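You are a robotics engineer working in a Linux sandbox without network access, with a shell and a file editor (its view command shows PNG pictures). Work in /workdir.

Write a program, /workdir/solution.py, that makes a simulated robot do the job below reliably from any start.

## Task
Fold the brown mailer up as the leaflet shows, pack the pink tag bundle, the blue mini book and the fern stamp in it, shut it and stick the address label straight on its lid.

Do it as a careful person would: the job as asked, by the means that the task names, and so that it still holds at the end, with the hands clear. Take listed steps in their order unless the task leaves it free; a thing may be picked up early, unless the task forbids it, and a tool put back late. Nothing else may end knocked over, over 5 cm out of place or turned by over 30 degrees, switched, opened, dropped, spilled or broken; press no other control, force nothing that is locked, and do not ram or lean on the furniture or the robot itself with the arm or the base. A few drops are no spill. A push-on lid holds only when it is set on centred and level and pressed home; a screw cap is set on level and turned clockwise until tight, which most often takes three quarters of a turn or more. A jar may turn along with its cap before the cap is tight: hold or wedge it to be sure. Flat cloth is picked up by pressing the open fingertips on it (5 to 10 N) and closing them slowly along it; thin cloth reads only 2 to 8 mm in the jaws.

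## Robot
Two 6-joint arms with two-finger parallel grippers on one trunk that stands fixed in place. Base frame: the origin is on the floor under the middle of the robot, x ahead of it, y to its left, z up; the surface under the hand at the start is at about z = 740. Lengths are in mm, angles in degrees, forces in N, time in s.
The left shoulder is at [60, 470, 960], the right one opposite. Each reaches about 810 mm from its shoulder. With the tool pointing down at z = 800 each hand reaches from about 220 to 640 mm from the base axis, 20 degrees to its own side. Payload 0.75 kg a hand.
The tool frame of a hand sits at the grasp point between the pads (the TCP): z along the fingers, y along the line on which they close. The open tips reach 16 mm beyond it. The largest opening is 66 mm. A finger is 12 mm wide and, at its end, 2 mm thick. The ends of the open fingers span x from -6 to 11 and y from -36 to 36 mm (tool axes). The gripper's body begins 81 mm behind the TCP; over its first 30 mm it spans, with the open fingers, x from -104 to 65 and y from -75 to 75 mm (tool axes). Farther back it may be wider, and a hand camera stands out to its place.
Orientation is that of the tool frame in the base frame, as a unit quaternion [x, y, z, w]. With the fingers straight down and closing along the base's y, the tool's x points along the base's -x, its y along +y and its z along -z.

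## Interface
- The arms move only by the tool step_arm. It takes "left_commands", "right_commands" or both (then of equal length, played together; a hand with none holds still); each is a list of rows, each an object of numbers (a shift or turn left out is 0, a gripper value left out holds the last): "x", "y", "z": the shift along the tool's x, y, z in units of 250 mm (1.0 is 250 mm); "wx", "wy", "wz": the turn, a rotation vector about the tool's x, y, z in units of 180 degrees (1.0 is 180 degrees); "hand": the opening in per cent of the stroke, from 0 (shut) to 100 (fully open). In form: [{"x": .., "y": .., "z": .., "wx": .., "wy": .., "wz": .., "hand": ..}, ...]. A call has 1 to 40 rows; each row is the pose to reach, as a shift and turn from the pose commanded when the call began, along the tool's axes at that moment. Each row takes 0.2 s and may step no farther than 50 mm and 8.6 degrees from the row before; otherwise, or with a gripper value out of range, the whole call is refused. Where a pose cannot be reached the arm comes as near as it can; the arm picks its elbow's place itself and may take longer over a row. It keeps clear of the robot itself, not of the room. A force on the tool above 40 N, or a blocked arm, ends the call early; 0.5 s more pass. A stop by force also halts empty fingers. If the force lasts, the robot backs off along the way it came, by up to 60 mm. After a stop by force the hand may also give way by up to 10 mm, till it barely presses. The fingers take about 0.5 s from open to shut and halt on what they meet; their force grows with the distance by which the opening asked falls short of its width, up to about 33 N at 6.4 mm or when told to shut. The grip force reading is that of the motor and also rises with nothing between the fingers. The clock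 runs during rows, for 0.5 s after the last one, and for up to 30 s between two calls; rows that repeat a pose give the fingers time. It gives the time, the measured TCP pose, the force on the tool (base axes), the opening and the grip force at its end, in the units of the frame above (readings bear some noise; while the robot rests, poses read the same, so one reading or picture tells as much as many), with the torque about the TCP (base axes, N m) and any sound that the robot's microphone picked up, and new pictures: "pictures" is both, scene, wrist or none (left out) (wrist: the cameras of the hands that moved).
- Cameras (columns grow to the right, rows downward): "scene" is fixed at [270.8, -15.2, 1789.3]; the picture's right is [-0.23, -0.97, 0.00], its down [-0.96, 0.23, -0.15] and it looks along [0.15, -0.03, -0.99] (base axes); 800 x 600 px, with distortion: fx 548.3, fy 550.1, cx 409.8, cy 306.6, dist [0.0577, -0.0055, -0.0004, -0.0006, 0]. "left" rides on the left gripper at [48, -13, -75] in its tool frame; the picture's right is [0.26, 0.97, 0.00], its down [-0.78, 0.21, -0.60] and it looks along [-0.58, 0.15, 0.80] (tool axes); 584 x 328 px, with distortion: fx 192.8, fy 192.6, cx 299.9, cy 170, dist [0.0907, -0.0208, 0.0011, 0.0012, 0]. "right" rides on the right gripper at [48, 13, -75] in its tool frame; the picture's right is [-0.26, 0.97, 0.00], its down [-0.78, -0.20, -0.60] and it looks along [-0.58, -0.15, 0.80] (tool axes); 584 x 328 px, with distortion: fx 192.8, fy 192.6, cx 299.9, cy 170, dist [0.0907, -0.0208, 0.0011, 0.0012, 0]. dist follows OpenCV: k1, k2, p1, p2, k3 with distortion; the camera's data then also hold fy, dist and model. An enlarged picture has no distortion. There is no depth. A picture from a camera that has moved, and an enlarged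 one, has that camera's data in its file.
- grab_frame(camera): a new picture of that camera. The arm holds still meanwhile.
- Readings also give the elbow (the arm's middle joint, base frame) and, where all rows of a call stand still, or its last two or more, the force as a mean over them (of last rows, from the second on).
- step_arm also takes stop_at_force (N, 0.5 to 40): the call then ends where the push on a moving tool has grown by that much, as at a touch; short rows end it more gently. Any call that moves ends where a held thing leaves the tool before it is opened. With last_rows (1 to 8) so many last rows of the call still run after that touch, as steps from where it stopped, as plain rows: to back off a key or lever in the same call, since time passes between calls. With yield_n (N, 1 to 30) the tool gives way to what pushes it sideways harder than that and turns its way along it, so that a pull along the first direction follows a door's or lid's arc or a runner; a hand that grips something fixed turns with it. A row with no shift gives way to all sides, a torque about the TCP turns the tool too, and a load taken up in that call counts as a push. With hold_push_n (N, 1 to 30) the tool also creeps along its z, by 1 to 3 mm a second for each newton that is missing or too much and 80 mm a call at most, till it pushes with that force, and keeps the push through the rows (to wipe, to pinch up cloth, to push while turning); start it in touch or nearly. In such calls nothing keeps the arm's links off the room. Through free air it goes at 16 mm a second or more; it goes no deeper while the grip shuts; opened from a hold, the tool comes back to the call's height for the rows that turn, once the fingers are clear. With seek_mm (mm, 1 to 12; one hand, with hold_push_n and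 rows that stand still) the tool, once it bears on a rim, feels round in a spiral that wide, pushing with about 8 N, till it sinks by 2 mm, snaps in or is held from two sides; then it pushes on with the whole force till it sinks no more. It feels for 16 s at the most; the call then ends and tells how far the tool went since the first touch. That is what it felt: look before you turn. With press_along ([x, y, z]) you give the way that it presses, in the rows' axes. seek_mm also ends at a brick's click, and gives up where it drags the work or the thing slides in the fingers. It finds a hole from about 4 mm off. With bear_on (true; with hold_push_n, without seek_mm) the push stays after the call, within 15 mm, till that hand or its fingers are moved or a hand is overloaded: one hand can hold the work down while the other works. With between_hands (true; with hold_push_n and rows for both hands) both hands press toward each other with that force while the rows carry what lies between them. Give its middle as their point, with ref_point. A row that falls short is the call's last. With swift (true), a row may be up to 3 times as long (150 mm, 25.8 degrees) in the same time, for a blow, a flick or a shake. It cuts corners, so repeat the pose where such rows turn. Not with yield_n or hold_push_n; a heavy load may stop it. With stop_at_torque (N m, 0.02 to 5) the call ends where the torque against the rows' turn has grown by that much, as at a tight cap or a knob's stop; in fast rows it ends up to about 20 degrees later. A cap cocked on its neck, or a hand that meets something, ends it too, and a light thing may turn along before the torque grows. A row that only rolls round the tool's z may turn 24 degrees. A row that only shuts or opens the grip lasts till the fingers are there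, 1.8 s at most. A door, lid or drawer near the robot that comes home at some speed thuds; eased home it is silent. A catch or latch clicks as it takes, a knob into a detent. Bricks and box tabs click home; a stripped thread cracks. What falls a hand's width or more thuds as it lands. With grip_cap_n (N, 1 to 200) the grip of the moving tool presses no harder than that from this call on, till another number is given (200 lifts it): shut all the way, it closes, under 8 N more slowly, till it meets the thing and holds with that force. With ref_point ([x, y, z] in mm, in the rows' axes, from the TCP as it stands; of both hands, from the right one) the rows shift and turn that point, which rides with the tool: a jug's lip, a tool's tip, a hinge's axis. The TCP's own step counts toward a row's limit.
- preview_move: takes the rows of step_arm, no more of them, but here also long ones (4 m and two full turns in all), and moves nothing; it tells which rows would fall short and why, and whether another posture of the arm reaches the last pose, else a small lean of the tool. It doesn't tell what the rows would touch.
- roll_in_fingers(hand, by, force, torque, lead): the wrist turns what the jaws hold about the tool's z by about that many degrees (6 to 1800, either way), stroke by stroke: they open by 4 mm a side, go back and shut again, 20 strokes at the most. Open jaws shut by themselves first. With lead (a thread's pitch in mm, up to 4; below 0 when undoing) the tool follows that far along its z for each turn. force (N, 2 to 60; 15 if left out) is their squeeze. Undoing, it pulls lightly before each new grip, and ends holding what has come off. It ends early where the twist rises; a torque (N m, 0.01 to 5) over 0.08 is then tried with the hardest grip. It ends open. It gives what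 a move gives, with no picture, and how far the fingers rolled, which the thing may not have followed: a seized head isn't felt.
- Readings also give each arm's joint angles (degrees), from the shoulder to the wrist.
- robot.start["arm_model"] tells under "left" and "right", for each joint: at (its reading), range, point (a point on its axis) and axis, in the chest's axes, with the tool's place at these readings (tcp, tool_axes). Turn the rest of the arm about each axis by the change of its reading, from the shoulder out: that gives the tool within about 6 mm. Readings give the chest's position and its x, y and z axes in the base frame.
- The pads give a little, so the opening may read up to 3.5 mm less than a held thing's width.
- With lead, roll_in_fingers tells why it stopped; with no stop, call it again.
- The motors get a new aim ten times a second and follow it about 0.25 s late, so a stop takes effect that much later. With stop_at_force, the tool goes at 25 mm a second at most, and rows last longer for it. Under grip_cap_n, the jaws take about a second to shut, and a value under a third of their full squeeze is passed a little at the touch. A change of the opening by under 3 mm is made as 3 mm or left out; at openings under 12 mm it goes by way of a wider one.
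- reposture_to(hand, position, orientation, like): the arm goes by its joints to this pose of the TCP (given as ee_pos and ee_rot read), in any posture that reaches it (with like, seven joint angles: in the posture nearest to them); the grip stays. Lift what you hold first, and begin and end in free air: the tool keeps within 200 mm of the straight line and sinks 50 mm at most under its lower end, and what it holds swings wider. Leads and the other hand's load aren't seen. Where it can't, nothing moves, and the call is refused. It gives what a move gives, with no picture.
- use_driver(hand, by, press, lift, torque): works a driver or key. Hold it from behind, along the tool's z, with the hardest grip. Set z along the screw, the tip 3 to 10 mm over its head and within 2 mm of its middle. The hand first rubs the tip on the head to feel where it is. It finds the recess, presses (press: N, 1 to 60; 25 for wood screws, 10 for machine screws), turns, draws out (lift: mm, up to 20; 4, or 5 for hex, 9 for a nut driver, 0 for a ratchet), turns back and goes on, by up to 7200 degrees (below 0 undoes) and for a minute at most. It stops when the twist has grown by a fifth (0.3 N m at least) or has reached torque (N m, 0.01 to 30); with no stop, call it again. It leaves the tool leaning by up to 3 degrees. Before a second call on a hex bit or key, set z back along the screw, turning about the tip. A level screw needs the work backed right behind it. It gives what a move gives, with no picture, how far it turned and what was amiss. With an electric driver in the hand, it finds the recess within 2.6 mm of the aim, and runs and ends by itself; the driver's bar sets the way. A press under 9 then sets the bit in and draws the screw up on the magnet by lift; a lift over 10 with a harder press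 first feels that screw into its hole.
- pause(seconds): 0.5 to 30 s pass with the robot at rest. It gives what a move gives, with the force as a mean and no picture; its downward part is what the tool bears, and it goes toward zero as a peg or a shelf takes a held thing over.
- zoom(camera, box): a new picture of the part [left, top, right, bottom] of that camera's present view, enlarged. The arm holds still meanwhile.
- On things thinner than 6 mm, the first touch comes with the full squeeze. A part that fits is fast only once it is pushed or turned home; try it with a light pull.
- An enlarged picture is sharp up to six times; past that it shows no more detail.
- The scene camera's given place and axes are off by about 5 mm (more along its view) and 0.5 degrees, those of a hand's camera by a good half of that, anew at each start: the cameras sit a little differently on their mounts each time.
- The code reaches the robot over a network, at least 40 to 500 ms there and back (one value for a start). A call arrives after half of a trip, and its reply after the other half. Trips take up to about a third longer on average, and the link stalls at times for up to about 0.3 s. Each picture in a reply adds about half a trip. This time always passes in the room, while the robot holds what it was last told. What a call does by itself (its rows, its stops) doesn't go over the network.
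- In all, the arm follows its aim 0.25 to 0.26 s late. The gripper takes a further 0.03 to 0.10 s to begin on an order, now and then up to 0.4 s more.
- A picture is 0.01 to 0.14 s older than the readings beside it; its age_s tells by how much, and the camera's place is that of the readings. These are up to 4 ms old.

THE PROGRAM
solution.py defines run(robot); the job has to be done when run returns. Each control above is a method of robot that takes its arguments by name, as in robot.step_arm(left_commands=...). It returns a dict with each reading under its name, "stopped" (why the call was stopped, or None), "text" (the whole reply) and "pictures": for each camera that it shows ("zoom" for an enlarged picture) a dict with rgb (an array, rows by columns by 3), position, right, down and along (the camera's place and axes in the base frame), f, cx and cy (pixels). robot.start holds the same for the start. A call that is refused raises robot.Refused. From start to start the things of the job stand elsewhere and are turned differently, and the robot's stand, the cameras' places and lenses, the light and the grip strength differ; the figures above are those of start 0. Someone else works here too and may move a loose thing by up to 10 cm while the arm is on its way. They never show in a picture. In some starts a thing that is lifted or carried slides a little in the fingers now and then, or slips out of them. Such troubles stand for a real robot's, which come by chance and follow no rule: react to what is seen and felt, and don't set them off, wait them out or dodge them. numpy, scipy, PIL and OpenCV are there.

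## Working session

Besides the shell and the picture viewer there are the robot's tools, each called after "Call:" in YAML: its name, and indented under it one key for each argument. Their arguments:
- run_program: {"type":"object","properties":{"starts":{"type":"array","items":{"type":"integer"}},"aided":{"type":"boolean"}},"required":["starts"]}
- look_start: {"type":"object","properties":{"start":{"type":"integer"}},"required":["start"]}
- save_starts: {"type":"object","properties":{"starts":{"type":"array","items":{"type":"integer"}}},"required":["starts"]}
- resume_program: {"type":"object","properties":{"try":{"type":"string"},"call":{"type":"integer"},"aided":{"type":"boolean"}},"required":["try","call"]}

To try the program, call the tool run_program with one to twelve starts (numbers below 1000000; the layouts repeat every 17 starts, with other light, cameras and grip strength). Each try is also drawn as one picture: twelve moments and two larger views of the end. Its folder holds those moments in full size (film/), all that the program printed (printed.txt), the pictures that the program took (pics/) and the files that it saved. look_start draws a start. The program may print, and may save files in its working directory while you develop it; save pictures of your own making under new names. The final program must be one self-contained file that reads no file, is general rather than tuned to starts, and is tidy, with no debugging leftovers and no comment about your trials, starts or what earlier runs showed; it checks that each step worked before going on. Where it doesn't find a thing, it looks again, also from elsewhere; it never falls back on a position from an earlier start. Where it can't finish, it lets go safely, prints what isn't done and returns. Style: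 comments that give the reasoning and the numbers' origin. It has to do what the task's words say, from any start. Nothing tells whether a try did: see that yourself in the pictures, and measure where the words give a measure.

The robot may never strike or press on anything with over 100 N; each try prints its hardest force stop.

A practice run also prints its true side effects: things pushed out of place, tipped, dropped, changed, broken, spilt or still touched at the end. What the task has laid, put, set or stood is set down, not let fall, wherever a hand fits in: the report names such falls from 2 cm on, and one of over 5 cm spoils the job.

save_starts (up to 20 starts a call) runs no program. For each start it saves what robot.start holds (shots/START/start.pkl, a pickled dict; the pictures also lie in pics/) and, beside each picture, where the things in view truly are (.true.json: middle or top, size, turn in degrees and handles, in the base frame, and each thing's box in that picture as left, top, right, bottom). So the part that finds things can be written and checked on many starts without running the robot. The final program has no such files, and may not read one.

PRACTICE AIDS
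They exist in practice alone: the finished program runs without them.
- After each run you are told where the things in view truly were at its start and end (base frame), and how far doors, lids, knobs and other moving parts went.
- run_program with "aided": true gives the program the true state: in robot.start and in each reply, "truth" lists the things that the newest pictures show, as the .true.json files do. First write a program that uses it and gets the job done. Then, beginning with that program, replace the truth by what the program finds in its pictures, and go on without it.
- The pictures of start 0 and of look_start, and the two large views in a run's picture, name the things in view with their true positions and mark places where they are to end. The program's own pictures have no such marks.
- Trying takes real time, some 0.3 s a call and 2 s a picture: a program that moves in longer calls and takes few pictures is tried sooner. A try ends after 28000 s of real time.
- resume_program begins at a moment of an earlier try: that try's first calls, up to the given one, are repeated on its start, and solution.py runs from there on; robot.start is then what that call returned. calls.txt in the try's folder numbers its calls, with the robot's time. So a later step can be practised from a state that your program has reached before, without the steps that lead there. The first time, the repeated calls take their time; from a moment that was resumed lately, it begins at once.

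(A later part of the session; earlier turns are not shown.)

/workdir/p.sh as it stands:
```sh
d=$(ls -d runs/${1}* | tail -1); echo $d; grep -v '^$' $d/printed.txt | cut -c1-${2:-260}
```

```bash
cd /workdir; for s in 0 9; do grep "peek hook" runs/055_start$s/printed.txt; grep "hook:" runs/055_start$s/trace.txt | sed -n '2,4p;7,9p' | cut -c1-170; done; for s in 2 11; do sh p.sh 055_start$s 190 | tail -n +7 | grep -v "moved<" | sed 's/<fold_box//; s/ tilt 0//' ; done
```

```text
  151 peek hook [23, 14, -4]  @419,-28,-1.1 tilt 0
  177 peek hook [22, 15, -3]  @425,-29,-2.1 tilt 0
  201 peek hook [22, 14, -2]  @430,-30,-4.1 tilt 0
  228 peek hook [19, 13, -1]  @435,-30,-6.1 tilt 0
  254 peek hook [20, 13, -2]  @438,-30,-7.1 tilt 0
  283 peek hook [21, 14, -4]  @441,-31,-8.1 tilt 0
146 hook:1060 l tip [-107.   38.    6.] miss [-0.5 -1.1 -1.2] F [-1.  4.  8.] w 65.7
147 hook:1064 r tip [18. 42.  3.] miss [-13.1   3.4   0.6] F [5. 3. 9.] w 0.0 | l tip [-104.   38.    7.] miss [ 2.7 -1.3 -0.7] F [-11.  -2.   8.] w 66.1
151 hook:1070 l tip [-59.  53.  58.] miss [23.1 13.8 -3.7] F [-1. -1. -4.] w 65.7 | r tip [19. 40.  2.] miss [-11.8   1.5   0.5] F [-0. -1. 11.] w 0.0
172 hook:1060 l tip [-108.   43.    6.] miss [-1.6  3.4 -1.4] F [ 0.  2. 10.] w 65.7
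173 hook:1064 r tip [17. 42.  2.] miss [-14.5   3.1  -0.1] F [ 5.  3. 10.] w 0.0 | l tip [-108.   41.    6.] miss [-1.2  1.7 -1.2] F [-12.   1.  11.] w 66.1
177 hook:1070 l tip [-61.  55.  58.] miss [21.8 15.2 -3. ] F [-1. -0. -4.] w 65.7 | r tip [19. 40.  2.] miss [-12.8   0.7   0.1] F [ 3. -0. 13.] w 0.0
  128 peek hook [25, 14, -3]  @414,-80,-1.8 tilt 0
  154 peek hook [25, 15, -3]  @415,-80,-2.8 tilt 0
  182 peek hook [25, 15, -1]  @415,-81,-3.8 tilt 0
  206 peek hook [24, 16, -4]  @416,-83,-3.8 tilt 0
  235 peek hook [24, 17, -4]  @415,-85,-4.8 tilt 0
  263 peek hook [25, 16, -5]  @417,-86,-5.8 tilt 0
123 hook:1060 l tip [-110.   70.    8.] miss [-2.8  0.4  0.1] F [-2.  3. 10.] w 66.0
124 hook:1064 r tip [23. 72.  3.] miss [-8.7  3.   0.8] F [ 8.  4. 10.] w 0.0 | l tip [-109.   72.    7.] miss [-1.8  1.5 -0.1] F [-14.   4.  12.] w 66.0
128 hook:1070 l tip [-57.  85.  59.] miss [24.9 14.8 -2.6] F [-1.  0. -4.] w 66.0 | r tip [24. 70.  3.] miss [-7.6  0.5  1.2] F [ 2. -0. 13.] w 0.0
149 hook:1060 l tip [-109.   72.    7.] miss [-2.   2.1 -0.3] F [-0.  3. 10.] w 65.8
150 hook:1064 r tip [20. 73.  3.] miss [-10.8   3.4   1.4] F [ 4.  0. 10.] w 0.0 | l tip [-108.   72.    8.] miss [-1.4  1.6  0.4] F [-16.   8.  13.] w 66.0
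154 hook:1070 l tip [-57.  86.  58.] miss [25.  16.3 -3.2] F [-1.  0. -4.] w 66.0 | r tip [22. 71.  3.] miss [-8.8  1.3  1.5] F [ 3. -1. 10.] w 0.0
95 117s slide:  @386,3,0.2
114 147s slide:  @404,-8,2.2
133 177s slide:  @409,-9,1.2
  149 peek hook [22, 15, -4] F=4 @410,-9,0.2
159 225s hook<raise_front: F=4 @409,-10,0.2
  174 peek hook [9, 8, -7] F=47 @413,-9,-1.8
184 270s hook<raise_front: F=21 @412,-10,-1.8
  203 peek dwell F=151 FeL=-44 FeR=-44 @414,-9,-1.8
213 328s raise_front: F=89 FeL=-23 FeR=-23 @414,-9,-1.8
228 357s slide: F=89 FeL=-23 FeR=-23 @336,-7,-0.8
247 386s slide: F=89 FeL=-23 FeR=-23 @326,-10,0.2
  262 peek hook [-1, 2, -1] wL=30 @322,-5,1.2
275 430s hook<raise_back: F=89 FeL=-23 wL=10? FeR=-23 @322,-5,1.2
  303 peek dwell F=89 B=141 lid=6 FeL=-23 BeL=-12 wL=-6 FeR=-23 BeR=-12 @315,-6,-0.8
314 516s raise_back: F=89 B=81 FeL=-23 FeR=-23 @311,-6,0.2
  331 peek dwell F=89 B=142 FeL=-23 FeR=-23 BeR=-13 @311,-7,0.2
341 573s bend_back: F=89 B=83 FeL=-23? FeR=-23 @311,-7,0.2
  358 peek dwell F=89 B=145 FeL=-23 FeR=-23 BeR=-20 @311,-7,0.2
368 632s bend_back: F=89 B=84 FeL=-23 BeL=-8 FeR=-23? BeR=-8 @310,-7,0.2
  385 peek dwell F=89 B=147 FeL=-23 FeR=-23 BeR=-25 @309,-7,0.2
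395 690s bend_back: F=90 B=86 FeL=-23 BeL=-12 FeR=-23? BeR=-12 @309,-7,0.2
408 713s slide: F=89 B=84 FeL=-23 BeL=-12? FeR=-23 BeR=-12 @321,5,0.2
  424 peek dwell F=89 B=74 FeL=-23 BeL=146 FeR=-23 BeR=-12 @321,5,0.2
430 758s fold_back_ear: F=89 B=74 FeL=-23 BeL=87 FeR=-23 BeR=-12 @321,5,0.2
447 804s fold_front_ear: F=87 B=74 FeL=88 BeL=87 FeR=-23 BeR=-12 @316,6,2.2
  463 peek dwell F=87 B=70 FeL=88 BeL=87 BeR=148 @316,6,2.2
469 854s fold_back_ear: F=87 B=70 FeL=88 BeL=87 FeR=-23? BeR=88 @316,6,2.2
484 901s fold_front_ear: F=86 B=70 FeL=87 BeL=87 FeR=86 BeR=88? @313,6,1.2
  499 peek hook [-2, 0, 1] F=86 B=70 FeL=87 BeL=87 tL=10 iL=56 FeR=86 BeR=88 @312,13,1.2
509 947s hook<build_side: F=89 B=70 FeL=87 BeL=87 iL=26 FeR=86? BeR=88? @312,13,1.2
534 989s curl_strip<build_side: F=86 B=70 FeL=88 BeL=87 oL=49 tL=5? iL=20? FeR=86 BeR=88 @311,13,1.2
546 1019s stand<build_side: F=86? B=86 lid=-4 FeL=88? BeL=87 oL=48 iL=23 FeR=86? BeR=88 @305,13,-2.8
559 1040s stand<build_side: F=87 B=86 lid=-3 FeL=87 BeL=87? oL=48 iL=23 FeR=86? BeR=88 @302,14,-3.8
572 1061s stand<build_side: F=87 B=85 FeL=87 BeL=87? oL=48 iL=23 FeR=86? BeR=88 @299,14,-5.8
583 1080s stand<build_side: F=89 B=86 lid=-2 FeL=87 BeL=87? oL=48 iL=23 FeR=86? BeR=88 @296,15,-6.8
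599 1112s roll_strip<build_side: F=86 B=86 FeL=90 BeL=90 oL=90 tL=13 iL=108 FeR=86 BeR=88? @296,15,-6.8
609 1124s roll_strip<build_side: F=87 B=86 FeL=89 BeL=89 oL=87 tL=36 iL=105 FeR=85 BeR=88? @296,18,-7.8 tilt 6
619 1137s roll_strip<build_side: F=87 B=85 FeL=89 BeL=89 oL=85 tL=39 iL=94 FeR=85 BeR=88? @302,17,-7.8
  FAILED at 625 build_side:1378>roll_strip:1360>hold:940>moved:912
the mailer has moved; letting go and looking again
639 1167s fold_box: F=88 B=86 lid=-3 FeL=87 BeL=86? oL=52 tL=34 iL=79 FeR=85? BeR=87 @309,-4,-3.8
652 1189s stand<build_side: F=87 B=86 lid=-2 FeL=87 BeL=86? oL=51 tL=34 iL=79 FeR=85? BeR=87 @307,-3,-5.8
664 1208s stand<build_side: F=88 B=87 lid=-2 FeL=87 BeL=86? oL=51 tL=34 iL=79 FeR=85? BeR=87 @305,-3,-6.8
680 1238s roll_strip<build_side: F=87 B=86 FeL=89 BeL=89 oL=83 tL=33 iL=95 FeR=85 BeR=87? @307,-7,-4.8
690 1251s roll_strip<build_side: F=87 B=85 FeL=89 BeL=89 oL=85 tL=39 iL=94 FeR=85 BeR=87? @308,-7,-4.8
700 1262s roll_strip<build_side: F=87 B=85 FeL=89 BeL=89 oL=85 tL=40 iL=95 FeR=85 BeR=87? @310,-7,-4.8
  FAILED at 708 build_side:1378>roll_strip:1360>hold:940>moved:912
the mailer has moved; letting go and looking again
722 1294s fold_box: F=87? B=87 lid=-4 FeL=88? BeL=86? oL=52 tL=34 iL=79 FeR=85? BeR=87 @313,-25,-2.8
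738 1324s roll_strip<build_side: F=87 B=85 FeL=89 BeL=88 oL=83 tL=37 iL=89 FeR=85 BeR=87? @312,-26,-2.8
748 1337s roll_strip<build_side: F=87 B=85 FeL=89 BeL=89 oL=86 tL=37 iL=98 FeR=85 BeR=87? @314,-26,-4.8
755 1347s roll_strip<build_side: F=87 B=85 FeL=89 BeL=89 oL=86 tL=40 iL=95 FeR=85 BeR=87? @322,-26,-4.8
769 1371s roll_strip<build_side: F=87 B=84 FeL=88 BeL=86 oL=52 tL=34 iL=79 FeR=85 BeR=87 @324,-41,-3.8
783 1398s stand<build_side: F=87? B=87 lid=-3 FeL=88? BeL=86? oL=51 tL=34 iL=79 FeR=85? BeR=87 @320,-41,-5.8
797 1426s roll_strip<build_side: F=87 B=85 FeL=89 BeL=88 oL=83 tL=36 iL=90 FeR=85 BeR=87? @320,-41,-5.8
805 1436s roll_strip<build_side: F=87 B=85 FeL=89 BeL=89 oL=85 tL=40 iL=94 FeR=85 BeR=87? @321,-42,-5.8
812 1446s roll_strip<build_side: F=87 B=85 FeL=89 BeL=89 oL=86 tL=40 iL=94 FeR=85 BeR=87? @324,-42,-5.8
823 1468s roll_strip<build_side: F=87 B=84 FeL=87 BeL=86 oL=52 tL=34 iL=79 FeR=85 BeR=87 @324,-60,-5.8
Stopped: the mailer has moved. Not done: folding the mailer, packing the pink tag bundle, packing the blue mini book, packing the fern stamp, shutting the mailer, sticking the label on, smoo
95 113s slide:  @396,36,0.2
114 143s slide:  @410,38,-0.8
  129 peek hook [17, 11, -2]  @413,39,-1.8
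139 188s hook<raise_front:  @413,39,-1.8
  155 peek hook [18, 11, -1] F=3 @414,39,-2.8
165 234s hook<raise_front: F=2 @413,38,-2.8
  180 peek hook [6, 5, -4] F=47 @414,40,-4.8
190 278s hook<raise_front: F=21 @413,39,-4.8
  207 peek dwell F=148 FeL=-34 FeR=-34 @416,40,-6.8
217 333s raise_front: F=87 FeL=-17 FeR=-17 @417,40,-6.8
235 365s slide: F=87 FeL=-17 FeR=-17 @338,30,-2.8
251 390s slide: F=87 FeL=-17 FeR=-17 @324,24,-0.8
  270 peek hook [-2, 3, -2] wL=29 @319,30,0.2
283 436s hook<raise_back: F=88 FeL=-17 wL=10? FeR=-17 @319,31,0.2
  311 peek dwell F=86 B=140 lid=3 FeL=-16 BeL=-11 wL=-3 FeR=-16 BeR=-11 @309,25,-3.8
322 522s raise_back: F=88 B=80 FeL=-16 wL=4 FeR=-17? @305,26,-2.8
  339 peek dwell F=87 B=145 FeL=-16 FeR=-16 BeR=-20 @305,26,-2.8
349 578s bend_back: F=88 B=84 FeL=-16 BeL=-8 wL=4 FeR=-17? BeR=-8 @305,26,-2.8
  363 peek dwell F=87 B=145 FeL=-16 FeR=-16 BeR=-22 @305,25,-2.8
373 633s bend_back: F=86 B=85 FeL=-16 BeL=-9 wL=4 FeR=-17? BeR=-9 @305,25,-2.8
  388 peek dwell F=87 B=148 FeL=-16 FeR=-16 BeR=-28 @305,25,-2.8
398 688s bend_back: F=88 B=87 FeL=-16 BeL=-14 wL=4 FeR=-17? BeR=-14 @305,25,-2.8
414 715s slide: F=87 B=85 FeL=-16 BeL=-14 wL=4 FeR=-17? BeR=-14? @321,52,0.2
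  433 peek dwell F=88 B=74 FeL=-16 BeL=146 FeR=-16 BeR=-14 @321,52,0.2
439 768s fold_back_ear: F=88 B=74 FeL=-16? BeL=86 wL=4? FeR=-16 BeR=-14 @321,52,0.2
454 811s fold_front_ear: F=85 B=73 FeL=84 BeL=86? wL=4? FeR=-16 BeR=-14 @316,51,2.2
471 855s fold_front_ear: F=86 B=73 FeL=86 BeL=86? wL=4? FeR=-16 BeR=-14 @315,51,3.2
  488 peek dwell F=86 B=72 FeL=86 BeL=86 BeR=149 @315,51,3.2
494 906s fold_back_ear: F=86 B=72 FeL=86 BeL=86 wL=3 FeR=-16? BeR=88 @315,51,3.2
508 950s fold_front_ear: F=88 B=72 FeL=86 BeL=86 wL=4 FeR=84 BeR=88? @315,51,2.2
522 991s fold_front_ear: F=88 B=72 FeL=86 BeL=86 wL=4 FeR=86 BeR=88? @315,51,2.2
  541 peek hook [-1, -1, 2] F=88 B=72 FeL=86 BeL=86 tL=9 iL=58 FeR=86 BeR=88 @315,57,2.2
551 1041s hook<build_side: F=88 B=73 lid=-2 FeL=86 BeL=86 wL=4 iL=26 FeR=86? BeR=88? @315,58,2.2
574 1081s curl_strip<build_side: F=87 B=72 FeL=86 BeL=86 wL=4? oL=48 tL=5? iL=20? FeR=86 BeR=88 @313,58,3.2
588 1111s stand<build_side: F=88 B=86 lid=-2 FeL=86 BeL=86 wL=4 oL=48 iL=23 FeR=86? BeR=88? @308,58,0.2
601 1133s stand<build_side: F=88 B=87 lid=-4 FeL=86 BeL=86 wL=4 oL=48 iL=23 FeR=86? BeR=88? @305,58,-1.8
615 1163s roll_strip<build_side: F=87 B=85 FeL=90 BeL=90 wL=4 oL=90 tL=13 iL=109 FeR=86 BeR=88? @306,59,-1.8
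623 1174s roll_strip<build_side: F=87 B=85 FeL=89 BeL=89 wL=4 oL=86 tL=39 iL=96 FeR=85 BeR=88? @304,60,-1.8
634 1186s roll_strip<build_side: F=87 B=85 FeL=89 BeL=89 wL=4 oL=87 tL=41 iL=99 FeR=85 BeR=88? @297,61,-2.8 tilt 8
  FAILED at 637 build_side:1378>roll_strip:1360>hold:938>press:921>move:1832>move:513
stopped in row 17 (right hand): the force on the tool passed its limit at 44 N (the readings are from after the stop); the commanded pose is now the measured one; letting go and looking agai
653 1215s fold_box: F=90 B=79 FeL=86 BeL=86 wL=4 oL=51 tL=34 iL=76 FeR=85? BeR=88? oR=-4 tR=11 @340,121,23.2
  FAILED at 653 build_side:1376>stand:1273>enter:834>swing:520
the right hand cannot reach its work; letting go and looking again
659 1215s fold_box: F=90 B=79 FeL=86 BeL=86 wL=4 oL=51 tL=34 iL=76 FeR=85? BeR=88? oR=-4? tR=11? @340,121,23.2
  FAILED at 659 build_side:1376>stand:1273>enter:834>swing:520
the right hand cannot reach its work; letting go and looking again
665 1215s fold_box: F=90 B=79 FeL=86 BeL=86 wL=4 oL=51 tL=34 iL=76 FeR=85? BeR=88? oR=-4? tR=11? @340,121,23.2
  FAILED at 665 build_side:1376>stand:1273>enter:834>swing:520
the right hand cannot reach its work; letting go and looking again
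671 1215s fold_box: F=90 B=79 FeL=86 BeL=86 wL=4 oL=51 tL=34 iL=76 FeR=85? BeR=88? oR=-4? tR=11? @340,121,23.2
Stopped: the right hand cannot reach its work. Not done: folding the mailer, packing the pink tag bundle, packing the blue mini book, packing the fern stamp, shutting the mailer, sticking th
```

```bash
cd /workdir; grep -n "def strip\|def roll\|def seat\|def pinch" lib1.py; sed -n '/def roll/,/^    def [a-q]/p' lib1.py | cut -c1-260 | head -30; sh p.sh 041 170 | grep -v "^  NOTE" | head -16; grep "roll_strip:" runs/055_start2/trace.txt | head -14 | cut -c1-150
```

```text
151:    def strip(s,arm,other,hook=True):
174:    def roll(s,arm,other):
    def roll(s,arm,other):
        bot=s.bot; k='RL'[arm.sign>0]; D=lambda *a:s.D(arm,*a); P=s.path2b(arm)
        s.leave(arm); s.enter(arm,P[0][1],60,P); bot.move({arm:P[:2]}); bot.move({arm:P[2:]},step=8); s.rep('2b',arm,arm.side)
        s.unhold(other); s.look(); s.ck('rolled'+k)
        bot.clicks=0
        for attempt in range(4):
            bot.move({arm:[D(96,29,82,67),D(96,22,89,50)]},step=6); bot.settle(arm); s.rep('2c %.1f'%arm.width,arm,arm.side)
            bot.move({arm:[D(90,20,89-5*(attempt>0),0),(),(),(),(),()]},step=6,grip_cap_n=15 if attempt<2 else 30); s.rep('pinch %.1f'%arm.width,arm,arm.side)
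            if arm.width<10.2 and not bot.clicks:
                p,R,_=D(90,20,89,0)
                for dz,f in ((0,8),(2,14),(4,20)):
                    bot.move({arm:[(p-dz*Z,R,0,-f*Z),(),()]},step=3,grip_cap_n=10); s.rep('down %.1f'%arm.width,arm,arm.side)
                    if bot.clicks: break
            if bot.clicks: break
            bot.move({arm:[(None,None,None,NONE),D(96,30,80,80),(),()]}); s.look('open')
        else: raise Failed('tabs')
        s.M.folds.update({'outer '+k:90,'top '+k:80,'inner '+k:100})
    def carry(s,arm,goal):
runs/041_start16
522 2b  tip [-9. 66. 41.] err [ 1.4 -0.8  1.9] F [-2.  4.  3.] back=85 backearL=90 backearR=87 front=85 frontearL=90 frontearR=85 innerL=45 outerL=90 topL=74 @310,-7,741 
526 look front=85 back=85 lid=-6 outerL=90 topL=74 innerL=45 frontearR=85 backearR=87 outerR=-4 topR=12 @310,-7 y3 ? ['front ear L', 'back ear L']
CHECKPOINT rolledL call 526
529 2c 33.0  tip [-10.  79.  23.] err [-0.3 -0.7  0.5] F [-2.  4.  3.] back=85 backearR=86 front=85 frontearR=85 innerL=60 lid=-6 outerL=89 topL=95 @308,-6,741 y3 t0
531 pinch 23.3  tip [-10.  91.  20.] err [0.4 0.9 0.2] F [ 3. -5. -2.] back=86 backearR=86 front=85 frontearR=85 innerL=75 lid=-6 outerL=89 topL=90 @309,2,742 y3 t0
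535 open front=85 back=85 lid=-6 outerL=87 topL=79 innerL=56 frontearR=85 backearR=86 @310,-4 y3 ? ['front ear L', 'back ear L', 'outer R', 'top R', 'inner R']
537 2c 33.0  tip [-10.  80.  22.] err [-0.1  0.4 -0.4] F [-2.  5.  3.] back=85 backearR=86 front=85 frontearR=85 innerL=67 lid=-6 outerL=89 topL=89 @311,-2,741 y3 t0
539 pinch 20.7  tip [-11.  91.  19.] err [-0.8  1.2 -0.9] F [ 3. -5.  0.] back=85 backearR=86 front=85 frontearR=85 innerL=85 lid=-6 outerL=89 topL=83 @311,4,742 y3 t0
543 open front=85 back=85 lid=-6 outerL=87 topL=73 innerL=61 frontearR=85 backearR=86 @311,-3 y3 ? ['front ear L', 'back ear L', 'outer R', 'top R', 'inner R']
548 2c 32.8  tip [-11.  80.  22.] err [-1.1  0.8 -0. ] F [ 1. -0.  2.] back=85 backearR=86 front=85 frontearR=85 innerL=73 lid=-6 outerL=89 topL=84 @312,0,742 y3 t0
550 pinch 8.4  tip [-8. 91. 21.] err [2.1 1.2 1.4] F [ 3. -4. -3.] back=85 backearR=86 front=85 frontearR=85 innerL=106 lid=-6 outerL=90 topL=75 @316,-2,749 y3 t5
552 down 8.8  tip [-8. 92. 20.] err [2.2 2.  0.2] F [-3.  8. 13.] back=85 backearR=86 front=85 frontearR=85 innerL=101 lid=-6 outerL=90 topL=79 @316,0,742 y4 t0
NOTE 553 heard: click, click
554 down 9.0  tip [-8. 91. 15.] err [ 1.8  1.1 -2.9] F [ 0. -0. 13.] back=87 backearR=86 front=88 frontearR=85 innerL=100 lid=-6 outerL=90 topL=80 @316,0,742 y3 t0
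557 look front=88 back=88 lid=-6 outerL=90 topL=80 innerL=100 frontearR=85 backearR=86 @316,0 y3 ? ['front ear L', 'back ear L', 'outer R', 'top R', 'inner R']
593 roll_strip:1333 l tip [-11. 220.  68.] miss [-0.5  0.3  0.8] F [ 0. -2.  3.] w 39.8
594 roll_strip:1334 l tip [-10.  67.  41.] miss [ 0.3 -0.5  1.3] F [-3.  4.  2.] w 60.8
600 roll_strip:1339 l tip [-10.  76.  25.] miss [ 0.2 -3.6  2.8] F [-2.  3.  4.] w 33.1
604 roll_strip:1341 l tip [-9. 93. 20.] miss [0.6 3.1 0.2] F [ 3. -4.  0.] w 7.9
605 roll_strip:1345 l tip [-9. 93. 20.] miss [1.4 3.3 0.2] F [ 3. -3.  2.] w 8.5
606 roll_strip:1345 l tip [-10.  93.  12.] miss [-0.4  3.4 -5.6] F [ 1. -2. 13.] w 8.8
607 roll_strip:1353 l tip [-9. 74. 33.] miss [ 0.8  4.1 -2. ] F [ 4. -6. -4.] w 51.1
610 roll_strip:1339 l tip [-10.  82.  21.] miss [-0.4  2.4 -1.6] F [-4.  4.  2.] w 34.7
613 roll_strip:1341 l tip [-9. 89. 21.] miss [ 1.  -0.6  1.5] F [ 4. -5. -1.] w 8.5
614 roll_strip:1345 l tip [-9. 90. 21.] miss [ 0.8 -0.3  1. ] F [-3.  4. 12.] w 8.5
615 roll_strip:1345 l tip [-9. 90. 21.] miss [ 0.8 -0.3  2.6] F [-2.  3. 19.] w 8.5
616 roll_strip:1345 l tip [-9. 90. 15.] miss [ 0.6 -0.2 -1. ] F [-3.  5. 20.] w 8.6
617 roll_strip:1353 l tip [-9. 70. 36.] miss [1.3 0.3 1.2] F [ 3. -6. -3.] w 53.3
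620 roll_strip:1359 l tip [-2. 67. 59.] miss [-0.6 -0.2 -0.2] F [ 4. -5. -3.] w 66.1
```

```bash
cd /workdir && ls && wc -l src/* dev.py
```

```text
__pycache__
dev.py
ed.py
g.py
k.py
lib1.py
mk.sh
mock.py
old
p.sh
pics
q.sh
runs
shots
solution.py
src
start0
t1.py
t2.py
t3.py
t4.py
t5.py
t6.py
t7.py
t8.py
t9.py
util.py
v.py
view
x1.py
x2.py
   54 src/a_base.py
  178 src/b_model.py
   63 src/c_view.py
  265 src/d_arm.py
  143 src/e_fit.py
   72 src/f_survey.py
  251 src/h_bench.py
  382 src/i_fold.py
  255 src/j_pack.py
  195 dev.py
 1858 total
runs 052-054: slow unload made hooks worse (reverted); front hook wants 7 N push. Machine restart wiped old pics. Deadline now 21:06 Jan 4
```

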